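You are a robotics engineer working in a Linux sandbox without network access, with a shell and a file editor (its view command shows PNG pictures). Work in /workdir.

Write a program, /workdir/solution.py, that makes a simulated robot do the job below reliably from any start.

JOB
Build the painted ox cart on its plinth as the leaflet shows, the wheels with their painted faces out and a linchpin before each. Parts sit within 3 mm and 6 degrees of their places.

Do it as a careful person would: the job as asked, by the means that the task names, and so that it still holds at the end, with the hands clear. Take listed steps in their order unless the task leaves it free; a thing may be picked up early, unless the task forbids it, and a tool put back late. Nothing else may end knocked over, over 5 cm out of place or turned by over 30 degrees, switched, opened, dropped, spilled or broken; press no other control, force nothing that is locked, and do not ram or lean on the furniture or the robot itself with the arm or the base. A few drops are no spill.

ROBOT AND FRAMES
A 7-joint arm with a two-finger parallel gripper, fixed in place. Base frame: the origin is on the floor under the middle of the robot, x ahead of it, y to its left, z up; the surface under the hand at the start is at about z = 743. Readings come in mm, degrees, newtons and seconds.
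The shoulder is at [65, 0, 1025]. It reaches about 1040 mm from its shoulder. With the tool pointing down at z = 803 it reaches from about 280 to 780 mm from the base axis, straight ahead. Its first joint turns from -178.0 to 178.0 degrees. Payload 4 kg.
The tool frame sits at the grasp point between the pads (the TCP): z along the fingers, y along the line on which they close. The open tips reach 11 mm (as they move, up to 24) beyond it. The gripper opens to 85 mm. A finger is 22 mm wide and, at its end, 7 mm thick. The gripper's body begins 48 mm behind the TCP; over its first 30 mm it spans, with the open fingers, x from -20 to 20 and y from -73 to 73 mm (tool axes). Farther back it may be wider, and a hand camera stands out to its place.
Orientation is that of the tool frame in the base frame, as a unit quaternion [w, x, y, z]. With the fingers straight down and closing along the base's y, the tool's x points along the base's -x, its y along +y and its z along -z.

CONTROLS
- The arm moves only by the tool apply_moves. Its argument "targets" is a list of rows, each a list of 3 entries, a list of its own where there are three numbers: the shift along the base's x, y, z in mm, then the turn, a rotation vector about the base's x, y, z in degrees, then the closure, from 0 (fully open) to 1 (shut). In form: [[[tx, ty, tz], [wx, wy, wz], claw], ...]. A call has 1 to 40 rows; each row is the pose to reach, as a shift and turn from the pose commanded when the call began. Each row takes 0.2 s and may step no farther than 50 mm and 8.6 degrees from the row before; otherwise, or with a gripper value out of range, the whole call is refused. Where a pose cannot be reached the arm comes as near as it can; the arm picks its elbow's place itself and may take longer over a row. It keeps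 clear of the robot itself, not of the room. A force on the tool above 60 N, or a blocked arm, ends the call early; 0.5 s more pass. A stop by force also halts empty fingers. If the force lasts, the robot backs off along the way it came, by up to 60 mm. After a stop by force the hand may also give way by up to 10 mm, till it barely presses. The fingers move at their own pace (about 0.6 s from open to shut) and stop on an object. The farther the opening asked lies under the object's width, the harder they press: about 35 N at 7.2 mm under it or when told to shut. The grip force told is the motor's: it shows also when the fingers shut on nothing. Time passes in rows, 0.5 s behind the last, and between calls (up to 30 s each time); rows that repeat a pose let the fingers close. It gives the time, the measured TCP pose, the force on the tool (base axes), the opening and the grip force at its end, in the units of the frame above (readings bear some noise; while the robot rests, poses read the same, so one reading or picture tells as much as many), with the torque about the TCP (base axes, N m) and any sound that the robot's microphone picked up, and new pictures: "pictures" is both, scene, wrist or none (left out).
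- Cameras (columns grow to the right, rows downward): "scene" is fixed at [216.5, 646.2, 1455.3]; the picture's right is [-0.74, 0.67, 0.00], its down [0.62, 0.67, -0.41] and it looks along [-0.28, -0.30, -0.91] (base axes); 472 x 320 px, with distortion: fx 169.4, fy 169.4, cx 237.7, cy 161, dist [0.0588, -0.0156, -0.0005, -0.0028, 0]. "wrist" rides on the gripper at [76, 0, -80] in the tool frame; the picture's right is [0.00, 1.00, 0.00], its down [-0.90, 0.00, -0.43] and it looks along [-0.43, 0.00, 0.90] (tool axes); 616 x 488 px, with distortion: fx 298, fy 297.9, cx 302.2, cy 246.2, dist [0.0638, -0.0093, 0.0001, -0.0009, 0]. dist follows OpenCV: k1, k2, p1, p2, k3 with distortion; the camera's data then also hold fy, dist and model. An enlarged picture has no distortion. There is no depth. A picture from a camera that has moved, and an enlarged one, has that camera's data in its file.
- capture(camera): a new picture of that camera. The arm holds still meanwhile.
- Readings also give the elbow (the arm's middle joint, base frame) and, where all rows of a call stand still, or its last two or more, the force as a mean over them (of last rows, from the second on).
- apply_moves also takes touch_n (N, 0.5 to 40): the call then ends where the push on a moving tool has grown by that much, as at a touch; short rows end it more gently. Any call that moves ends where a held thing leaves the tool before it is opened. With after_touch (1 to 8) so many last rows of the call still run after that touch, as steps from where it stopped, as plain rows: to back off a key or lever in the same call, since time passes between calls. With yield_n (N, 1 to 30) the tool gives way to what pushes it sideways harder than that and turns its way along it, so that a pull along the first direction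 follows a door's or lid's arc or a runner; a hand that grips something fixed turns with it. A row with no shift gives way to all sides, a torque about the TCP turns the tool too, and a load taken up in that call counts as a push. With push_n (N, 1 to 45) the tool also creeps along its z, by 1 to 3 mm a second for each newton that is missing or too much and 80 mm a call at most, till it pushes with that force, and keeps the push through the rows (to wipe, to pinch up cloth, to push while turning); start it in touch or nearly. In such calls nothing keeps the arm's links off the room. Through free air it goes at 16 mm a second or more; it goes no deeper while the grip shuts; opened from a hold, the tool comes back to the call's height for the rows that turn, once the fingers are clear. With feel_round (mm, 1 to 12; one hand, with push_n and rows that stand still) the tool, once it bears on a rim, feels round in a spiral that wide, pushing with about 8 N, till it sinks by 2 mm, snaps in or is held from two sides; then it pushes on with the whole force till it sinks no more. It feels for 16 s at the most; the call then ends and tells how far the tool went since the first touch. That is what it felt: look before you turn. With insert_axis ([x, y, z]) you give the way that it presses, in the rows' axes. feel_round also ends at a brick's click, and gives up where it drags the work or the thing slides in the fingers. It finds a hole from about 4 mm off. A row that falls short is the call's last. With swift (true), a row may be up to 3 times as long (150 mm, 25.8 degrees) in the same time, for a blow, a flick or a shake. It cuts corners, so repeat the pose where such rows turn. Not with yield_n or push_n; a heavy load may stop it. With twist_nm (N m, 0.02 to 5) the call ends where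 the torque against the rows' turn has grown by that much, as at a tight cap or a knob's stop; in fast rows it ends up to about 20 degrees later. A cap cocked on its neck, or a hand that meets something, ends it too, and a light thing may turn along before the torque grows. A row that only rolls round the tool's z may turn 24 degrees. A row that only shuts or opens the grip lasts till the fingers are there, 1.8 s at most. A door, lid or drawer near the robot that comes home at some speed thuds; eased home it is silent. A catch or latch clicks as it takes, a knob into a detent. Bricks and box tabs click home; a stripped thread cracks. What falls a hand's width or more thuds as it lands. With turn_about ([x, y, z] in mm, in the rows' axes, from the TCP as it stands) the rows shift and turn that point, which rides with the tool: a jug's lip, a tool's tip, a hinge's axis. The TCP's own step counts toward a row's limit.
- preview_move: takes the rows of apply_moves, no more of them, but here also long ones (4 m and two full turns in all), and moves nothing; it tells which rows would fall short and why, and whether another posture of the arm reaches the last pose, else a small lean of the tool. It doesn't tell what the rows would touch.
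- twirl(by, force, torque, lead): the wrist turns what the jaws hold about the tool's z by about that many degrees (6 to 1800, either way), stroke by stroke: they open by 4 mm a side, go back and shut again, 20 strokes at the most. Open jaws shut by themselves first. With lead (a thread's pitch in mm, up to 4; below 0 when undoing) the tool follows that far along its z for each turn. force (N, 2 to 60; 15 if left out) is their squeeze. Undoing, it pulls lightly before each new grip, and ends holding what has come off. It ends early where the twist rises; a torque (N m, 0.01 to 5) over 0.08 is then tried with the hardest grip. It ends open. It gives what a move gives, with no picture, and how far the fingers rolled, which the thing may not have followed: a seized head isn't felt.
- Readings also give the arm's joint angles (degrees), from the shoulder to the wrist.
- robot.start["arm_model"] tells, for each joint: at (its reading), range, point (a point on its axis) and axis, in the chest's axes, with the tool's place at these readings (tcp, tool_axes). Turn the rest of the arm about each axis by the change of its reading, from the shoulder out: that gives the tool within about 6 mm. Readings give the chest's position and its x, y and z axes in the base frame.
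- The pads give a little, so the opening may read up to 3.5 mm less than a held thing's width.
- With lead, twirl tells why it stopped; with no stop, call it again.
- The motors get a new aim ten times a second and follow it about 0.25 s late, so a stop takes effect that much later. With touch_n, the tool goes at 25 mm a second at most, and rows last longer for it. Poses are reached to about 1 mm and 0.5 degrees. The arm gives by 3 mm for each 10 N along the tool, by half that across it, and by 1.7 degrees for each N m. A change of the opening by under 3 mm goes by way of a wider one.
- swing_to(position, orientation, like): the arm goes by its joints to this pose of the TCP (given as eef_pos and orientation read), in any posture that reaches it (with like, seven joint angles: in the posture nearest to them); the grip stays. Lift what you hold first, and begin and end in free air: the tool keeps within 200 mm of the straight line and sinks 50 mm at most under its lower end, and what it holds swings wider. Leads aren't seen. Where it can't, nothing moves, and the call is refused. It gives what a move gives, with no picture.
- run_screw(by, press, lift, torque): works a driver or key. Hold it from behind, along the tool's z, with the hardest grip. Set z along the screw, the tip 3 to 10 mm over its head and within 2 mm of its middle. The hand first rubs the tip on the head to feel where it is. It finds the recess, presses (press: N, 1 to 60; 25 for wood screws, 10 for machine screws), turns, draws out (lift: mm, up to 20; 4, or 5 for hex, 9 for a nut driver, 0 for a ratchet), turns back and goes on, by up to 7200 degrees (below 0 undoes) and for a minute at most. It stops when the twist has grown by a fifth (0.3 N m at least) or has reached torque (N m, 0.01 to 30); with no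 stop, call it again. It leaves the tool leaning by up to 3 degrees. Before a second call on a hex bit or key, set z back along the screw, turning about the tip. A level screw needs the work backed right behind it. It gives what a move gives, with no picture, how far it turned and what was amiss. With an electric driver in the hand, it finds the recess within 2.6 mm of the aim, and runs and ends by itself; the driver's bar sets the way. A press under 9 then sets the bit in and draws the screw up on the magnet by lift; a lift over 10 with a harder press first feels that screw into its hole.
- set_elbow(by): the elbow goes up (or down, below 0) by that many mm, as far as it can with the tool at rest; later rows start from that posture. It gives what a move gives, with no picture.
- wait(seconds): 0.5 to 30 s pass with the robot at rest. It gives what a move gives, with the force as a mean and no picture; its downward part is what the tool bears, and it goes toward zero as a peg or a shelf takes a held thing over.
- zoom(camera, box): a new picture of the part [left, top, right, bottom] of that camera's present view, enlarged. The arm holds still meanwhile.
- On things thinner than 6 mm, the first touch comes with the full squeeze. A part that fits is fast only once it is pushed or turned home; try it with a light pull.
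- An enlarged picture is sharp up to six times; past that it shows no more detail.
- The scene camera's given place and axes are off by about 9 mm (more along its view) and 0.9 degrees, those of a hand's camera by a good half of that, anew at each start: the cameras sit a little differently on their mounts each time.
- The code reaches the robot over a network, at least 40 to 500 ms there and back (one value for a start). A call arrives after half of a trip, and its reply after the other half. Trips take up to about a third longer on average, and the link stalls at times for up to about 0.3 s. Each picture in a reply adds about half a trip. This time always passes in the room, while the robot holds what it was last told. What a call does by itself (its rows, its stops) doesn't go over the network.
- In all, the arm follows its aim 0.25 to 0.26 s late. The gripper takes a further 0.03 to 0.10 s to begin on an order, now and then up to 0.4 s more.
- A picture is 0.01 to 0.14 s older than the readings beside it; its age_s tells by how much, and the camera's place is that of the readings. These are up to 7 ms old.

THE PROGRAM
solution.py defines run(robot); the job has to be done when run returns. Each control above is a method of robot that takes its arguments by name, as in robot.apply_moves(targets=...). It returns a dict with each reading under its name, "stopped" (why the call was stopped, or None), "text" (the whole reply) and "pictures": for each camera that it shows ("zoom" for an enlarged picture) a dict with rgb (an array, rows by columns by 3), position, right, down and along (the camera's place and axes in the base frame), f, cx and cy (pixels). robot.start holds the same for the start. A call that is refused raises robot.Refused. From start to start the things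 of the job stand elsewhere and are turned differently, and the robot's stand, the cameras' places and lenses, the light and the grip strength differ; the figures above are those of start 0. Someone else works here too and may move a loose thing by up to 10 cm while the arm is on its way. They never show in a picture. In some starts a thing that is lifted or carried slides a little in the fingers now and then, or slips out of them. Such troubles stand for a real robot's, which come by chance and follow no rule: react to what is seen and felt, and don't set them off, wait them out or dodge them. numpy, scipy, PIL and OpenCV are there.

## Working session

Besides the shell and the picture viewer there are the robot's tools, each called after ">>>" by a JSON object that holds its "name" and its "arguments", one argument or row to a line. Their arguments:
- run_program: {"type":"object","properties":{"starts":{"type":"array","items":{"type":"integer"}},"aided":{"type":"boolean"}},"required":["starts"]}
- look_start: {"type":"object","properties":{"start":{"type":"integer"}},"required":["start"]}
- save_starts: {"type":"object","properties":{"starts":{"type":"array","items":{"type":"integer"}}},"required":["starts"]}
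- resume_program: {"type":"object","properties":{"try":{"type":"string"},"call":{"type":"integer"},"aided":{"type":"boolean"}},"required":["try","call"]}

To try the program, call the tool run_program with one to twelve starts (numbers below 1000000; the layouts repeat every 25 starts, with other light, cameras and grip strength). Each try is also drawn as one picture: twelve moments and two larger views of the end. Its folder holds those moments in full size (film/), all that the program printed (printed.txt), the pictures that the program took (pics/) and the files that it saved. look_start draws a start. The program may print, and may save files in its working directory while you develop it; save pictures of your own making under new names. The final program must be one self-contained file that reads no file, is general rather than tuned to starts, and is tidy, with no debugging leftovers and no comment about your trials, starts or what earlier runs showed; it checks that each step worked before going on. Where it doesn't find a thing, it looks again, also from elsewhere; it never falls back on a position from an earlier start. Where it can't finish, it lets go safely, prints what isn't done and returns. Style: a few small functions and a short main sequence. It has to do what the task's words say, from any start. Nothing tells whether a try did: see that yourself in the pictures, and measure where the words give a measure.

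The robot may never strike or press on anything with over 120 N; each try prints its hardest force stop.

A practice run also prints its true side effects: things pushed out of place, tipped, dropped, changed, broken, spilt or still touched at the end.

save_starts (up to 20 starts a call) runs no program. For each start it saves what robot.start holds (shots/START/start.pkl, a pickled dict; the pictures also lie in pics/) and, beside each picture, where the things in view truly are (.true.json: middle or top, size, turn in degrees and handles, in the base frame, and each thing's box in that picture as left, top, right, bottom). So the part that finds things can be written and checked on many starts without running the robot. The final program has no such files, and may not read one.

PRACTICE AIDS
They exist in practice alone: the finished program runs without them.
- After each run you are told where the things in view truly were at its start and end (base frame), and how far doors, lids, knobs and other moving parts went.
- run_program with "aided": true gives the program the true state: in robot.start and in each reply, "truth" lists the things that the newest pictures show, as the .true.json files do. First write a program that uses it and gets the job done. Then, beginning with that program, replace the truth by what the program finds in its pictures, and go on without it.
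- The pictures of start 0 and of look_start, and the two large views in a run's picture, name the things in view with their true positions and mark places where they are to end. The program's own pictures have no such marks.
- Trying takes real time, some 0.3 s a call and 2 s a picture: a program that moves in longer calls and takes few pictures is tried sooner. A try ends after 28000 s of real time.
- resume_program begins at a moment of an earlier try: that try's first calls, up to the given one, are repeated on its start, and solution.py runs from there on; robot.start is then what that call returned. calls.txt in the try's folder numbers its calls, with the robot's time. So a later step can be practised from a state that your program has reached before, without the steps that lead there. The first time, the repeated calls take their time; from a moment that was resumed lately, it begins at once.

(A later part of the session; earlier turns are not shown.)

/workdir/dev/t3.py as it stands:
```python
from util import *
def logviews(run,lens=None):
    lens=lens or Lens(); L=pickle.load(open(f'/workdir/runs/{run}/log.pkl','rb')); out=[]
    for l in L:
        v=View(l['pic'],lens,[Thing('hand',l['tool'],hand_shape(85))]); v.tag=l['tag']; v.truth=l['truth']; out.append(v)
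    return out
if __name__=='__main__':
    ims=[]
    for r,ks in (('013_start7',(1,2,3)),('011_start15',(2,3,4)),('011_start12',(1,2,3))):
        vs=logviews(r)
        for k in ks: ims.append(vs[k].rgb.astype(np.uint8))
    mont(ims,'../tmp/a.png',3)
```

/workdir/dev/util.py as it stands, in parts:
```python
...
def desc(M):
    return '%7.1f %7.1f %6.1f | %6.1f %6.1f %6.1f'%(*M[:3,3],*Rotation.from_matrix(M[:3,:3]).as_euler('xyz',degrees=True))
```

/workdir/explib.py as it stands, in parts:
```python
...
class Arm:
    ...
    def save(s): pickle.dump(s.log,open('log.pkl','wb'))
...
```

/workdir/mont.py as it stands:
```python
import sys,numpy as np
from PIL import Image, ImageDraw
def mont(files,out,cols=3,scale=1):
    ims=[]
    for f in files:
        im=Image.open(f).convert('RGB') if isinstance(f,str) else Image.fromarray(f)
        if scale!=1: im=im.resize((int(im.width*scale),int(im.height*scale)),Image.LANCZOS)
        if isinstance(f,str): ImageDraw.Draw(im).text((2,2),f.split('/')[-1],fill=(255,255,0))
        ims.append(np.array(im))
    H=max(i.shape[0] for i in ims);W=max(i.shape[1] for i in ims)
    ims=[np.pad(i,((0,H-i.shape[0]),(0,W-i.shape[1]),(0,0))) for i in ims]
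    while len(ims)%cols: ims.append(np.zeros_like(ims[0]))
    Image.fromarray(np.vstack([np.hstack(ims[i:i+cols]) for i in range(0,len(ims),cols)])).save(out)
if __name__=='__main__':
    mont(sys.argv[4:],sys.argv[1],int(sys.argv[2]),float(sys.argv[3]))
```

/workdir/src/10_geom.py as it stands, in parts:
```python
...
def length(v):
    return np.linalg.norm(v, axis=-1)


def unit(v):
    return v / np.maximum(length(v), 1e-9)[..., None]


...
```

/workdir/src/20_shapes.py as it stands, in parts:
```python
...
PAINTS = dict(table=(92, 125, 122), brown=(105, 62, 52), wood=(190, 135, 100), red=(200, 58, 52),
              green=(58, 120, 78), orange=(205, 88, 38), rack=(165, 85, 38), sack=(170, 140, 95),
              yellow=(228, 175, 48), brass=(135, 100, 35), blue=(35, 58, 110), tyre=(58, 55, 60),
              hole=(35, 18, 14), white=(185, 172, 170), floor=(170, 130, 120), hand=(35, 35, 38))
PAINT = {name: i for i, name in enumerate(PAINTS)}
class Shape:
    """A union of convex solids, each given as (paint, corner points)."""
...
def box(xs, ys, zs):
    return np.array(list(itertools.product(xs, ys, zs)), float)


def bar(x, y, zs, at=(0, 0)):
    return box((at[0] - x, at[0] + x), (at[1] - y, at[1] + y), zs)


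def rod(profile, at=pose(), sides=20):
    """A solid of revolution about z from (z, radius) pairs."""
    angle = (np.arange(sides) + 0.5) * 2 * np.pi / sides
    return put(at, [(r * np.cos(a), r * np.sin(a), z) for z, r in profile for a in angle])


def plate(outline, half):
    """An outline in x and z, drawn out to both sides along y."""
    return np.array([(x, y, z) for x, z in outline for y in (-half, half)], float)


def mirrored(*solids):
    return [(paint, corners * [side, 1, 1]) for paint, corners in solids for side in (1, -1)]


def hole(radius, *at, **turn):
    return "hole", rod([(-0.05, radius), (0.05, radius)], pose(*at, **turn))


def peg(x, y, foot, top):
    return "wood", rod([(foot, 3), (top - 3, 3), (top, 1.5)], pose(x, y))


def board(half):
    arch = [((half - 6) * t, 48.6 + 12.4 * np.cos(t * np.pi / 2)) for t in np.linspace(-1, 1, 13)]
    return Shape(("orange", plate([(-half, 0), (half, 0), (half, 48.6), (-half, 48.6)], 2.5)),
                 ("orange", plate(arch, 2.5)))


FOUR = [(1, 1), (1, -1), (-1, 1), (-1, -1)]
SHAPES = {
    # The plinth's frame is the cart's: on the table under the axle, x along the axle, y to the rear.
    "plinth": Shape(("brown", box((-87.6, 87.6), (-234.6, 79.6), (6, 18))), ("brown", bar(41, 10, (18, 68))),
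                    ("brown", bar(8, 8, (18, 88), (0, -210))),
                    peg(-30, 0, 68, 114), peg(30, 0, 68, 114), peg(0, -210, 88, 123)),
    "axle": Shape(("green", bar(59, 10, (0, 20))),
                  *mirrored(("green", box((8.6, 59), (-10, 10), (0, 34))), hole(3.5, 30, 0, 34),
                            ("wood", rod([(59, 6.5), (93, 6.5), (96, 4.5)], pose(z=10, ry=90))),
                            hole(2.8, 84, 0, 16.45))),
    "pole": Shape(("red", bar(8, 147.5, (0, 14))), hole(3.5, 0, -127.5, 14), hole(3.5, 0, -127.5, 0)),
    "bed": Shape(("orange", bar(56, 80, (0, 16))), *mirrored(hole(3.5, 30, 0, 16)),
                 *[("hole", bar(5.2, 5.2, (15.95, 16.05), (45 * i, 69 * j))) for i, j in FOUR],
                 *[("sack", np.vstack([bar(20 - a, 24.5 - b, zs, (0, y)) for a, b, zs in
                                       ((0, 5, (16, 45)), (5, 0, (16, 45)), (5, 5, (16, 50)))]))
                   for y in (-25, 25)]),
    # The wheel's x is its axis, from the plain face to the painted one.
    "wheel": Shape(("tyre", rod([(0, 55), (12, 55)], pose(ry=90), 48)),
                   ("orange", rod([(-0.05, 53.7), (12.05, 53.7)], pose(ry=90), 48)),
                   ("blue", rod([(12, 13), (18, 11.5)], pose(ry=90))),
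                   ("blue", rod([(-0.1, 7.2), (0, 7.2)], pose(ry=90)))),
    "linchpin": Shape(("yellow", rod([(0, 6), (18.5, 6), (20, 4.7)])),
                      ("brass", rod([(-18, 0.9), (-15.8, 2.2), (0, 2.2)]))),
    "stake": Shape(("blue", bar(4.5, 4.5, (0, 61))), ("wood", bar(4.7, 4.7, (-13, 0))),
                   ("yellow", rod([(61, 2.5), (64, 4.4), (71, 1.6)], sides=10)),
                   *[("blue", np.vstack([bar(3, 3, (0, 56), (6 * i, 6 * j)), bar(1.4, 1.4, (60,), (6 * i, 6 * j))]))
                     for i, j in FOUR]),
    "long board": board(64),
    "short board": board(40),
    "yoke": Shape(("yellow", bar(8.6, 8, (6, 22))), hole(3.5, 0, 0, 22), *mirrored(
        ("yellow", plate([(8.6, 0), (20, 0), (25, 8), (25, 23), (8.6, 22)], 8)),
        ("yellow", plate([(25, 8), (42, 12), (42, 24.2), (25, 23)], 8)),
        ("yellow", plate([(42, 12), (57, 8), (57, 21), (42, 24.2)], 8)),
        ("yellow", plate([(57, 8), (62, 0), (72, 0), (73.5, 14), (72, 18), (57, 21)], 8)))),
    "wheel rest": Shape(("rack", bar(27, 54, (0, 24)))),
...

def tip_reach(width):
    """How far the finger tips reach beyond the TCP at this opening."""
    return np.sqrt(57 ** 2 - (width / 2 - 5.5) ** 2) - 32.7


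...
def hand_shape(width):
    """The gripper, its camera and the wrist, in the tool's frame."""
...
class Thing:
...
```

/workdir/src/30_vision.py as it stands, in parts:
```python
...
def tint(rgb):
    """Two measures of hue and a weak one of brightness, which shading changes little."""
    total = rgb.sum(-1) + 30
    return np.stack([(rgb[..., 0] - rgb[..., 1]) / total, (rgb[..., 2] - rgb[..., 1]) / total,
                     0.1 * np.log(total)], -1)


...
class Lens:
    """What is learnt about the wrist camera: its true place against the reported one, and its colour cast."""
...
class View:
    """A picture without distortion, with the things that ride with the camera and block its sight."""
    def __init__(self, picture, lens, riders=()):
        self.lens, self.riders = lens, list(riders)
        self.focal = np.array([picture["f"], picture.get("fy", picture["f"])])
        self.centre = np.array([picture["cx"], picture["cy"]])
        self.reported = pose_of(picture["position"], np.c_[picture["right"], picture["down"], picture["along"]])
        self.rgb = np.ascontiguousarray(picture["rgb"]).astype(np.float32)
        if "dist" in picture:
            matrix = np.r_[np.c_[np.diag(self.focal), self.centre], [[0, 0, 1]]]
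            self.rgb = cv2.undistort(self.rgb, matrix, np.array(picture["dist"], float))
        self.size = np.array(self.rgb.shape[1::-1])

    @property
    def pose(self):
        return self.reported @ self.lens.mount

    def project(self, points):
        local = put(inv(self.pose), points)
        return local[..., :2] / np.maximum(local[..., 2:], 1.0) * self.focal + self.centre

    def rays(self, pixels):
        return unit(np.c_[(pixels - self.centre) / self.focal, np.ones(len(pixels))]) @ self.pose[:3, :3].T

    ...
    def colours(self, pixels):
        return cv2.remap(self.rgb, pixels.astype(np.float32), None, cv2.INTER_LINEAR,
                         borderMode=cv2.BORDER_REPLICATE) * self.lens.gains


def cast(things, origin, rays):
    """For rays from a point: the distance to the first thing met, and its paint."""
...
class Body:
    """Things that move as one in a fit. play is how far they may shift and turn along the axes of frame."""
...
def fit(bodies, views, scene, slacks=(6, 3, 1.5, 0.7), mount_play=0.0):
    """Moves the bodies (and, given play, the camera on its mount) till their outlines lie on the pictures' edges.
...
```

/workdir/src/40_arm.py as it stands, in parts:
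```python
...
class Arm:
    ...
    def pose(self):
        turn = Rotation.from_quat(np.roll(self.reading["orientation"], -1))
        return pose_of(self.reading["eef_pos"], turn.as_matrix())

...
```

View /workdir/tmp/a.png

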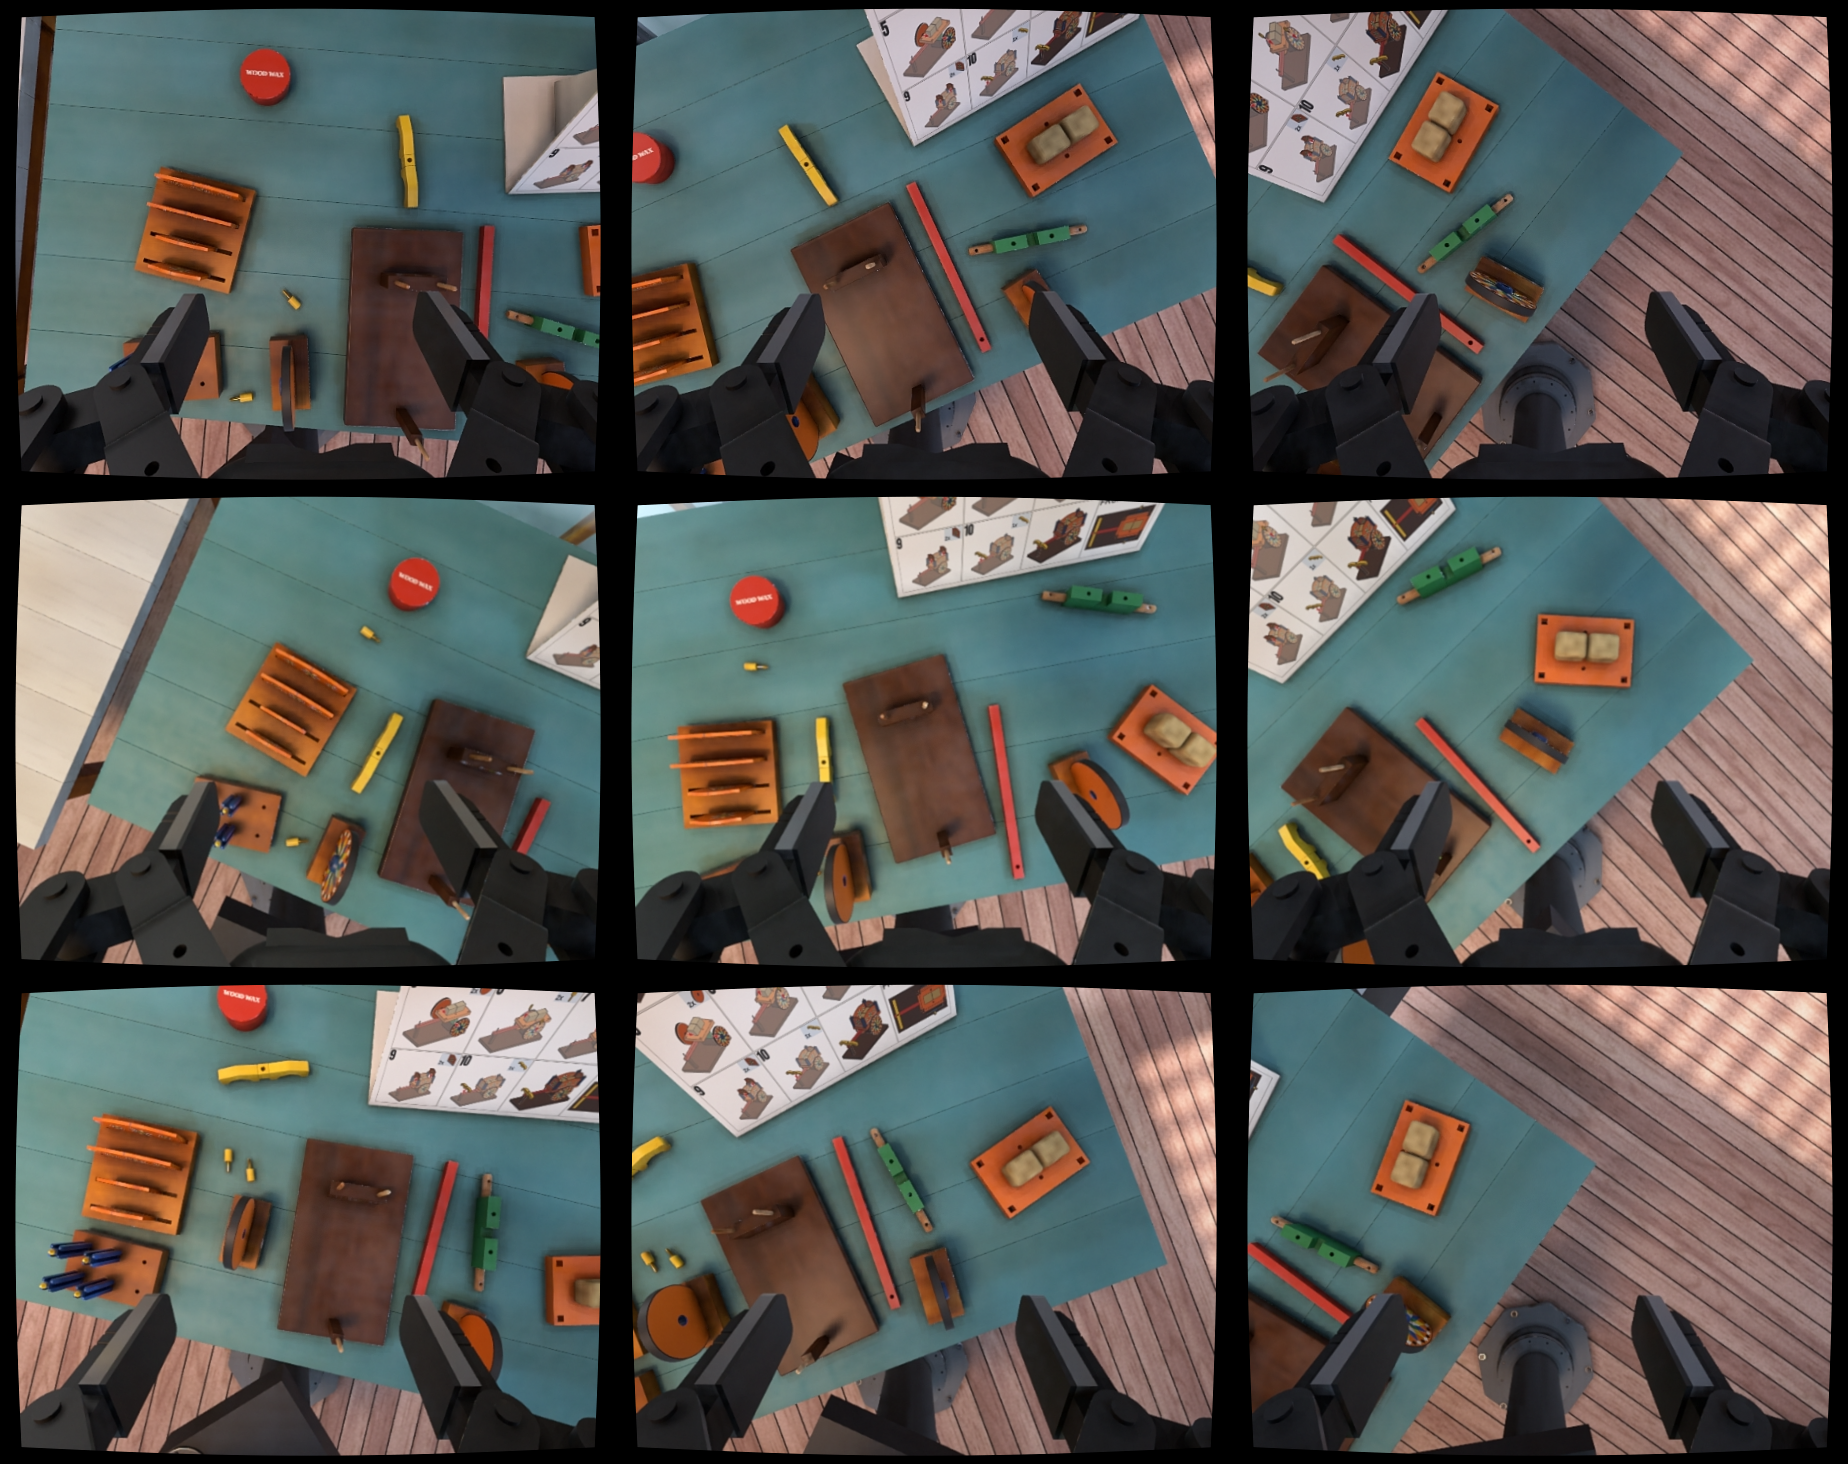

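```bash
cd /workdir/dev; cat > t4.py <<'EOF'
from t3 import *
def onz(v,p,z=743.5):
    d=v.rays(np.array([p],float))[0]; o=v.pose[:3,3]; return o+d*(z-o[2])/d[2]
a=logviews('013_start7'); b=logviews('011_start12'); c=logviews('011_start15')
A=onz(a[1],(508,193)); print(A,onz(a[2],(299,144)),onz(a[3],(1325-1232,201)),'back',length(onz(a[1],(503,77))-A))
B,C=onz(b[2],(122,160)),onz(b[2],(340,40)); print(B,C,length(B-C))
def plane(v,p,q): r=v.rays(np.array([p,q],float)); return unit(np.cross(*r))
N=np.array([plane(a[1],(508,193),(597,97)),plane(a[2],(299,144),(250,10)),plane(a[3],(93,201),(16,172))])
d=np.linalg.svd(N)[2][-1]; print(d,np.degrees(np.arccos(abs(d[2]))))
s=pickle.load(open('../shots/8/start.pkl','rb')); v=View(s['pictures']['scene'],Lens()); 
Image.fromarray(v.rgb.astype(np.uint8)).crop((180,20,340,160)).resize((960,840),Image.BICUBIC).save('../tmp/a.png')
print([l for l in {t['name'] for vs in (a,b,c) for x in vs for t in x.truth}])
for vs in (a,b,c):
  for x in vs:
    for t in x.truth:
        if t['name'] in('wheel rest','peg block','board rack') or 'tin' in t['name'] or 'leaf' in t['name']: last=print({k:v for k,v in t.items() if k!='box'}) if np.random.rand()<.15 or 'tin' in t['name'] else 0
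EOF
python t4.py
```

```text
[731.51 283.38 743.5 ] [729.58 278.4  743.5 ] [724.99 274.9  743.5 ] back 188.9693763851625
[527.97 541.9  743.5 ] [866.86 287.44 743.5 ] 423.7923772300301
[-0.29 -0.38 -0.88] 28.445919784088748
['cart pole', 'cart axle', 'cart wheel', 'grooved stake', 'cart bed', 'long cart board', 'linchpin', 'cart plinth', 'short cart board']
```

View /workdir/tmp/a.png

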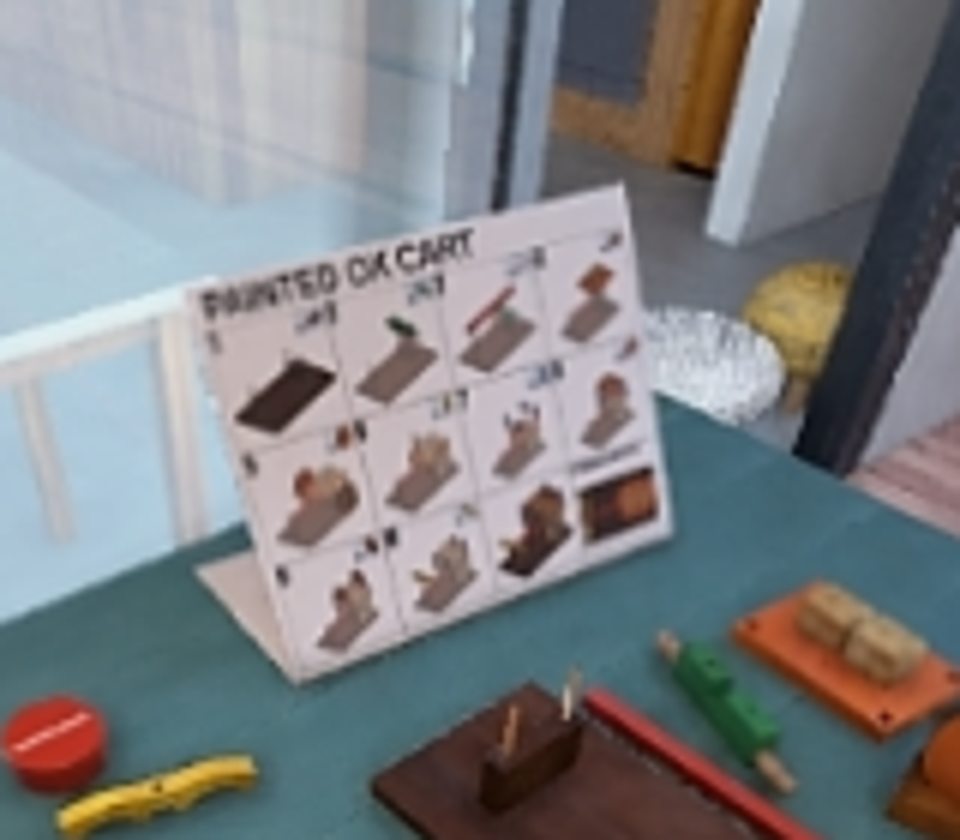

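```bash
cd /workdir/dev; cat > t5.py <<'EOF'
from t3 import *
s=pickle.load(open('../shots/8/start.pkl','rb')); v=View(s['pictures']['scene'],Lens())
px=lambda x,y:(np.array([x,y])+.5)/6-.5+[180,20]
def onz(p,z=743.5):
    d=v.rays(np.array([p],float))[0]; o=v.pose[:3,3]; return o+d*(z-o[2])/d[2]
A,B,K=onz(px(298,686)),onz(px(676,538)),onz(px(194,572)); print(A,B,length(A-B),length(K-A))
x=unit(B-A); y=np.cross([0,0,1],x)
def f(p): return np.r_[v.project(A+y*p[0]+[0,0,p[1]])-px(183,286),v.project(B+y*p[0]+[0,0,p[1]])-px(622,183)]
o=least_squares(f,[100,300]); print(o.x,o.fun)
a=logviews('013_start7'); 
for k in (0,1):
  w=a[k]
  for z in (30,40):
    d=w.rays(np.array([[241,74],[290,74]],float)); P=w.pose[:3,3]+d*((743.5+z-w.pose[2,3])/d[:,2:]); 
    if k==1: print(z,length(P[0]-P[1]),P.mean(0))
t=Thing('tin',pose(*P.mean(0)[:2],743.5))
for r,h in ((38,30),(38,36),(40,30),(40,36),(40,40),(38,42)):
    t.shape=Shape(('red',rod([(0,r),(h,r)],sides=32))); 
    d=a[1].rays(np.array([[265.5,74]])); t.pose=pose(*(a[1].pose[:3,3]+d[0]*((743.5+h-a[1].pose[2,3])/d[0,2]))[:2],743.5)
    print(r,h,fit([Body([t],[5,5,0,0,0,0])],a[:3],[t],(10,5,2,1),0))
EOF
python t5.py
```

```text
[685.92 615.07 743.5 ] [934.7  292.43 743.5 ] 407.42494712249544 184.85224978033767
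[151.65 253.23] [-0.7   0.16  0.44 -0.  ]
30 75.10371151177837 [544.5  669.83 773.5 ]
40 73.45814377488584 [541.78 664.58 783.5 ]
38 30 0.41216216216216217
38 36 0.4144736842105263
40 30 0.34459459459459457
40 36 0.30128205128205127
40 40 0.25153374233128833
38 42 0.2967741935483871
```

```bash
cd /workdir; python - <<'EOF'
s=open('src/20_shapes.py').read()
a=s.index('def board(half):'); b=s.index('def tip_reach')
s=s[:a]+'''def board(half):
    arch = [((half - 6) * t, 49 + 12 * np.cos(t * np.pi / 2)) for t in np.linspace(-1, 1, 13)]
    return Shape(("orange", plate([(-half, 0), (half, 0), (half, 49), (-half, 49)], 2.5)),
                 ("orange", plate(arch, 2.5)))


FOUR = [(1, 1), (1, -1), (-1, 1), (-1, -1)]
SHAPES = {
    # The plinth's frame is the cart's: on the table under the axle, x along the axle, y to the rear.
    "plinth": Shape(("brown", box((-87.2, 87.2), (-234.2, 79.2), (4, 17.6))), ("brown", bar(40, 10, (17.6, 67.6))),
                    ("brown", bar(8, 8, (17.6, 87.6), (0, -210))),
                    peg(-30, 0, 67.6, 113.6), peg(30, 0, 67.6, 113.6), peg(0, -210, 87.6, 123.4)),
    "axle": Shape(("green", bar(58, 10, (0, 20))),
                  *mirrored(("green", box((8.6, 58), (-10, 10), (0, 34))), hole(3.5, 30, 0, 34),
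                            ("wood", rod([(58, 6.5), (93, 6.5), (96, 4.5)], pose(z=10, ry=90))),
                            hole(2.8, 84, 0, 16.45))),
    "pole": Shape(("red", bar(8, 147.5, (0, 14))), hole(3.5, 0, -127.5, 14), hole(3.5, 0, -127.5, 0)),
    "bed": Shape(("orange", bar(56, 80, (0, 16))), *mirrored(hole(3.5, 30, 0, 16)),
                 *[("hole", bar(5, 5, (15.95, 16.05), (45 * i, 69 * j))) for i, j in FOUR],
                 *[("sack", np.vstack([bar(20 - a, 24.5 - b, zs, (0, y)) for a, b, zs in
                                       ((0, 5, (16, 45)), (5, 0, (16, 45)), (5, 5, (16, 50)))]))
                   for y in (-25, 25)]),
    # The wheel's x is its axis, from the plain face to the painted one.
    "wheel": Shape(("tyre", rod([(0, 55), (12, 55)], pose(ry=90), 48)),
                   ("orange", rod([(-0.05, 53.7), (12.05, 53.7)], pose(ry=90), 48)),
                   ("blue", rod([(12, 14), (18, 12)], pose(ry=90))),
                   ("blue", rod([(-0.1, 8), (0, 8)], pose(ry=90)))),
    "linchpin": Shape(("yellow", rod([(0, 5.9), (18.5, 5.9), (20, 4.7)])),
                      ("brass", rod([(-17.7, 0.9), (-15.5, 2.1), (0, 2.1)]))),
    "stake": Shape(("blue", bar(4.5, 4.5, (0, 60))), ("wood", bar(4.5, 4.5, (-14, 0))),
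                   ("yellow", rod([(60, 2.5), (63, 4.4), (69, 1.6)], sides=10)),
                   *[("blue", np.vstack([bar(3, 3, (0, 55), (6 * i, 6 * j)), bar(1.4, 1.4, (59,), (6 * i, 6 * j))]))
                     for i, j in FOUR]),
    "long board": board(63.6),
    "short board": board(39.6),
    "yoke": Shape(("yellow", bar(8.6, 8, (6, 22))), hole(3.5, 0, 0, 22), *mirrored(
        ("yellow", plate([(8.6, 0), (20, 0), (25, 8), (25, 23), (8.6, 22)], 8)),
        ("yellow", plate([(25, 8), (42, 12), (42, 24.2), (25, 23)], 8)),
        ("yellow", plate([(42, 12), (57, 8), (57, 21), (42, 24.2)], 8)),
        ("yellow", plate([(57, 8), (62, 0), (72, 0), (73.8, 14), (72, 18), (57, 21)], 8)))),
    "wheel rest": Shape(("rack", bar(27, 54, (0, 24)))),
    "stake rack": Shape(("rack", bar(72, 48, (0, 25))), hole(3.3, 48, 24, 25), hole(3.3, 48, -24, 25)),
    "board rack": Shape(("rack", bar(78, 85, (0, 17)))),
    "tin": Shape(("red", rod([(0, 37.5), (34, 37.5)], sides=32))),
    "leaflet": Shape(("white", plate([(0, 0), (188, 0), (150, 258)], 211))),
    "mast": Shape(("hand", rod([(740, 35), (1600, 35)], pose(-60, 155), 8))),
}

# What stands together on the table at the start, the one at the bottom first.
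WHEEL_IN_REST = [("wheel rest", pose()), ("wheel", pose(-6, 0, 61))]
KITS = [[("plinth", pose())], [("axle", pose())], [("pole", pose())], [("bed", pose())], [("yoke", pose())],
        [("board rack", pose()), ("short board", pose(0, -66, 5)), ("short board", pose(0, -22, 5)),
         ("long board", pose(0, 22, 5)), ("long board", pose(0, 66, 5))],
        [("stake rack", pose())] + [("stake", pose(24 * i - 24, 24 * j, 25)) for i, j in FOUR],
        WHEEL_IN_REST, WHEEL_IN_REST, [("linchpin", pose(z=6, ry=90))], [("linchpin", pose(z=6, ry=90))],
        [("tin", pose())], [("leaflet", pose())]]


'''+s[b:]
open('src/20_shapes.py','w').write(s)

s=open('src/30_vision.py').read()
s=s.replace('''        if "dist" in picture:
            matrix = np.r_[np.c_[np.diag(self.focal), self.centre], [[0, 0, 1]]]
            self.rgb = cv2.undistort(self.rgb, matrix, np.array(picture["dist"], float))
        self.size = np.array(self.rgb.shape[1::-1])
''','''        self.size = np.array(self.rgb.shape[1::-1])
        if "dist" in picture:
            matrix, bend = np.r_[np.c_[np.diag(self.focal), self.centre], [[0, 0, 1]]], np.array(picture["dist"], float)
            plain = cv2.getOptimalNewCameraMatrix(matrix, bend, self.size.tolist(), 0)[0]
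            self.rgb = cv2.undistort(self.rgb, matrix, bend, None, plain)
            self.focal, self.centre = plain.diagonal()[:2], plain[:2, 2]
''')
open('src/30_vision.py','w').write(s)
EOF
cat > dev/data.py <<'EOF'
from util import *
RUNS=['010_start0','010_start4','011_start15','011_start17','011_start12','013_start1','013_start8','013_start7']
def logviews(run,lens=None):
    lens=lens or Lens(); L=pickle.load(open(f'/workdir/runs/{run}/log.pkl','rb')); out=[]
    for l in L:
        v=View(l['pic'],lens,[Thing('hand',l['tool'],hand_shape(85))]); v.tag=l['tag']; v.truth=l['truth']; v.tool=l['tool']; out.append(v)
    return out
def truth(vs):
    T={}
    for v in vs:
        for t in v.truth: T.setdefault((t['name'],tuple(t['centre'])),t)
    return list(T.values())
EOF
cat > dev/t6.py <<'EOF'
from data import *
NM={'cart plinth':('plinth',77.5),'cart axle':('axle',0),'cart pole':('pole',0),'cart bed':('bed',0)}
for r in RUNS:
    vs=logviews(r)[:5]; th=[]
    for t in truth(vs):
        c=t['centre']
        if t['name'] in NM: n,o=NM[t['name']]; th.append(Thing(n,pose(c[0],c[1],743.3,rz=t['yaw'])@pose(0,o)))
        if 'stake' in t['name']: th.append(Thing('stake',pose(c[0],c[1],768.3,rz=t['yaw'])))
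        if 'wheel' in t['name']: th.append(Thing('wheel',pose(c[0],c[1],804,rz=t['yaw'])@pose(-9)))
    fit([Body([t],[2,2,1,0,0,1]) for t in th],vs,th,(10,6,3,1.5),1)
    C={}
    for v in vs:
        px=np.mgrid[4:612:2,4:484:2].reshape(2,-1).T.astype(float); d,p=cast(th+v.riders,v.pose[:3,3],v.rays(px)); col=v.colours(px[None][:, :30000])[0] if 0 else v.rgb[px[:,1].astype(int),px[:,0].astype(int)]
        T=tint(col)
        for k in np.unique(p):
            m=p==k
            if k==PAINT['table']: m&=(T[:,0]<-.04)&(np.abs(T[:,1])<.08)
            C.setdefault(list(PAINTS)[k],[]).append(col[m])
    M={k:np.median(np.vstack(x),0) for k,x in C.items()}; g=np.array(PAINTS['table'])/M['table']
    print(r,desc(vs[0].lens.mount)); 
    for gg in (1,g): print('   ',' '.join('%s %s'%(k[:3],(tint(M[k]*gg)*100).round().astype(int)) for k in ('table','brown','red','green','orange','sack','blue','tyre')))
EOF
cd dev; python t6.py
```

```text
010_start0     2.6     1.9  -13.1 |   -0.2    0.2   -0.2
    tab [-11   1  59] bro [13 -4 54] red [32 -2 58] gre [-21 -15  56] ora [ 24 -12  58] sac [ 6 -9 60] blu [-1 12 53] tyr [ 4 -1 53]
    tab [-9 -1 59] bro [16 -6 54] red [36 -3 59] gre [-19 -16  56] ora [ 28 -13  59] sac [  9 -10  61] blu [ 1 10 53] tyr [ 7 -2 53]
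010_start4     2.2     1.1    2.0 |    0.1   -0.1    0.2
    tab [-11   3  59] bro [14 -3 53] red [33 -1 58] gre [-19  -9  55] ora [ 24 -10  58] sac [ 5 -8 60] blu [ 0 13 52] tyr [ 2  1 52]
    tab [-9 -1 59] bro [17 -5 54] red [37 -3 58] gre [-18 -12  55] ora [ 27 -12  58] sac [  8 -10  61] blu [ 2 10 52] tyr [ 5 -1 53]
011_start15    -7.6     1.4   -7.2 |   -0.3    0.2    0.2
    tab [-10  -1  59] bro [14 -5 53] red [32 -3 59] gre [-23 -14  54] ora [ 25 -11  58] sac [  7 -10  61] blu [ 1  5 53] tyr [ 3 -1 53]
    tab [-9 -1 59] bro [16 -5 53] red [34 -3 59] gre [-22 -14  54] ora [ 27 -11  58] sac [  8 -10  61] blu [ 2  5 53] tyr [ 4 -2 53]
011_start17     4.7    -4.3   -0.1 |    0.0    0.1   -0.2
    tab [-10   1  59] bro [14 -4 53] red [34 -2 58] gre [-20 -11  55] ora [ 27 -12  58] sac [ 8 -9 61] blu [ 1 10 52] tyr [ 3  1 53]
    tab [-9 -1 59] bro [16 -6 53] red [36 -3 58] gre [-20 -13  55] ora [ 29 -13  58] sac [ 10 -11  61] blu [ 2  8 52] tyr [ 5 -1 53]
011_start12     4.9    -3.0    6.3 |    0.3    0.1   -0.4
    tab [-10   1  58] bro [15 -5 53] red [35 -3 57] gre [-19 -12  55] ora [ 26 -12  57] sac [  7 -10  60] blu [-1 11 52] tyr [ 5 -1 52]
    tab [-9 -1 59] bro [17 -6 54] red [37 -3 58] gre [-18 -14  55] ora [ 28 -13  58] sac [  9 -11  61] blu [ 0 10 52] tyr [ 7 -2 53]
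013_start1     1.2    -0.6    2.5 |   -0.0   -0.3   -0.5
    tab [-11   3  59] bro [13 -3 53] red [34 -2 58] gre [-21 -11  55] ora [ 23 -10  58] sac [ 4 -7 60] blu [-1  7 53] tyr [ 3  2 53]
    tab [-9 -1 59] bro [16 -5 54] red [37 -4 58] gre [-20 -14  56] ora [ 26 -12  58] sac [  7 -10  60] blu [ 1  4 53] tyr [ 5 -1 53]
013_start8     2.6     0.4   -2.5 |    0.2    0.4    0.1
    tab [-10   2  60] bro [14 -4 54] red [35 -2 59] gre [-18 -12  56] ora [ 27 -11  59] sac [ 7 -9 60] blu [ 0  9 54] tyr [ 4  1 54]
    tab [-9 -1 59] bro [16 -6 54] red [37 -3 58] gre [-18 -15  56] ora [ 29 -12  58] sac [  9 -11  60] blu [ 2  6 53] tyr [ 5 -1 53]
013_start7    -1.7     4.2   -5.1 |    0.3    0.0    0.7
    tab [-9  2 58] bro [14 -3 53] red [35 -2 57] gre [-19 -13  56] ora [ 25 -11  56] sac [ 6 -8 59] blu [-1 11 51] tyr [ 5  0 51]
    tab [-9 -1 59] bro [16 -4 54] red [37 -3 59] gre [-19 -16  57] ora [ 26 -12  58] sac [  7 -10  60] blu [-1  9 53] tyr [ 6 -2 53]
```

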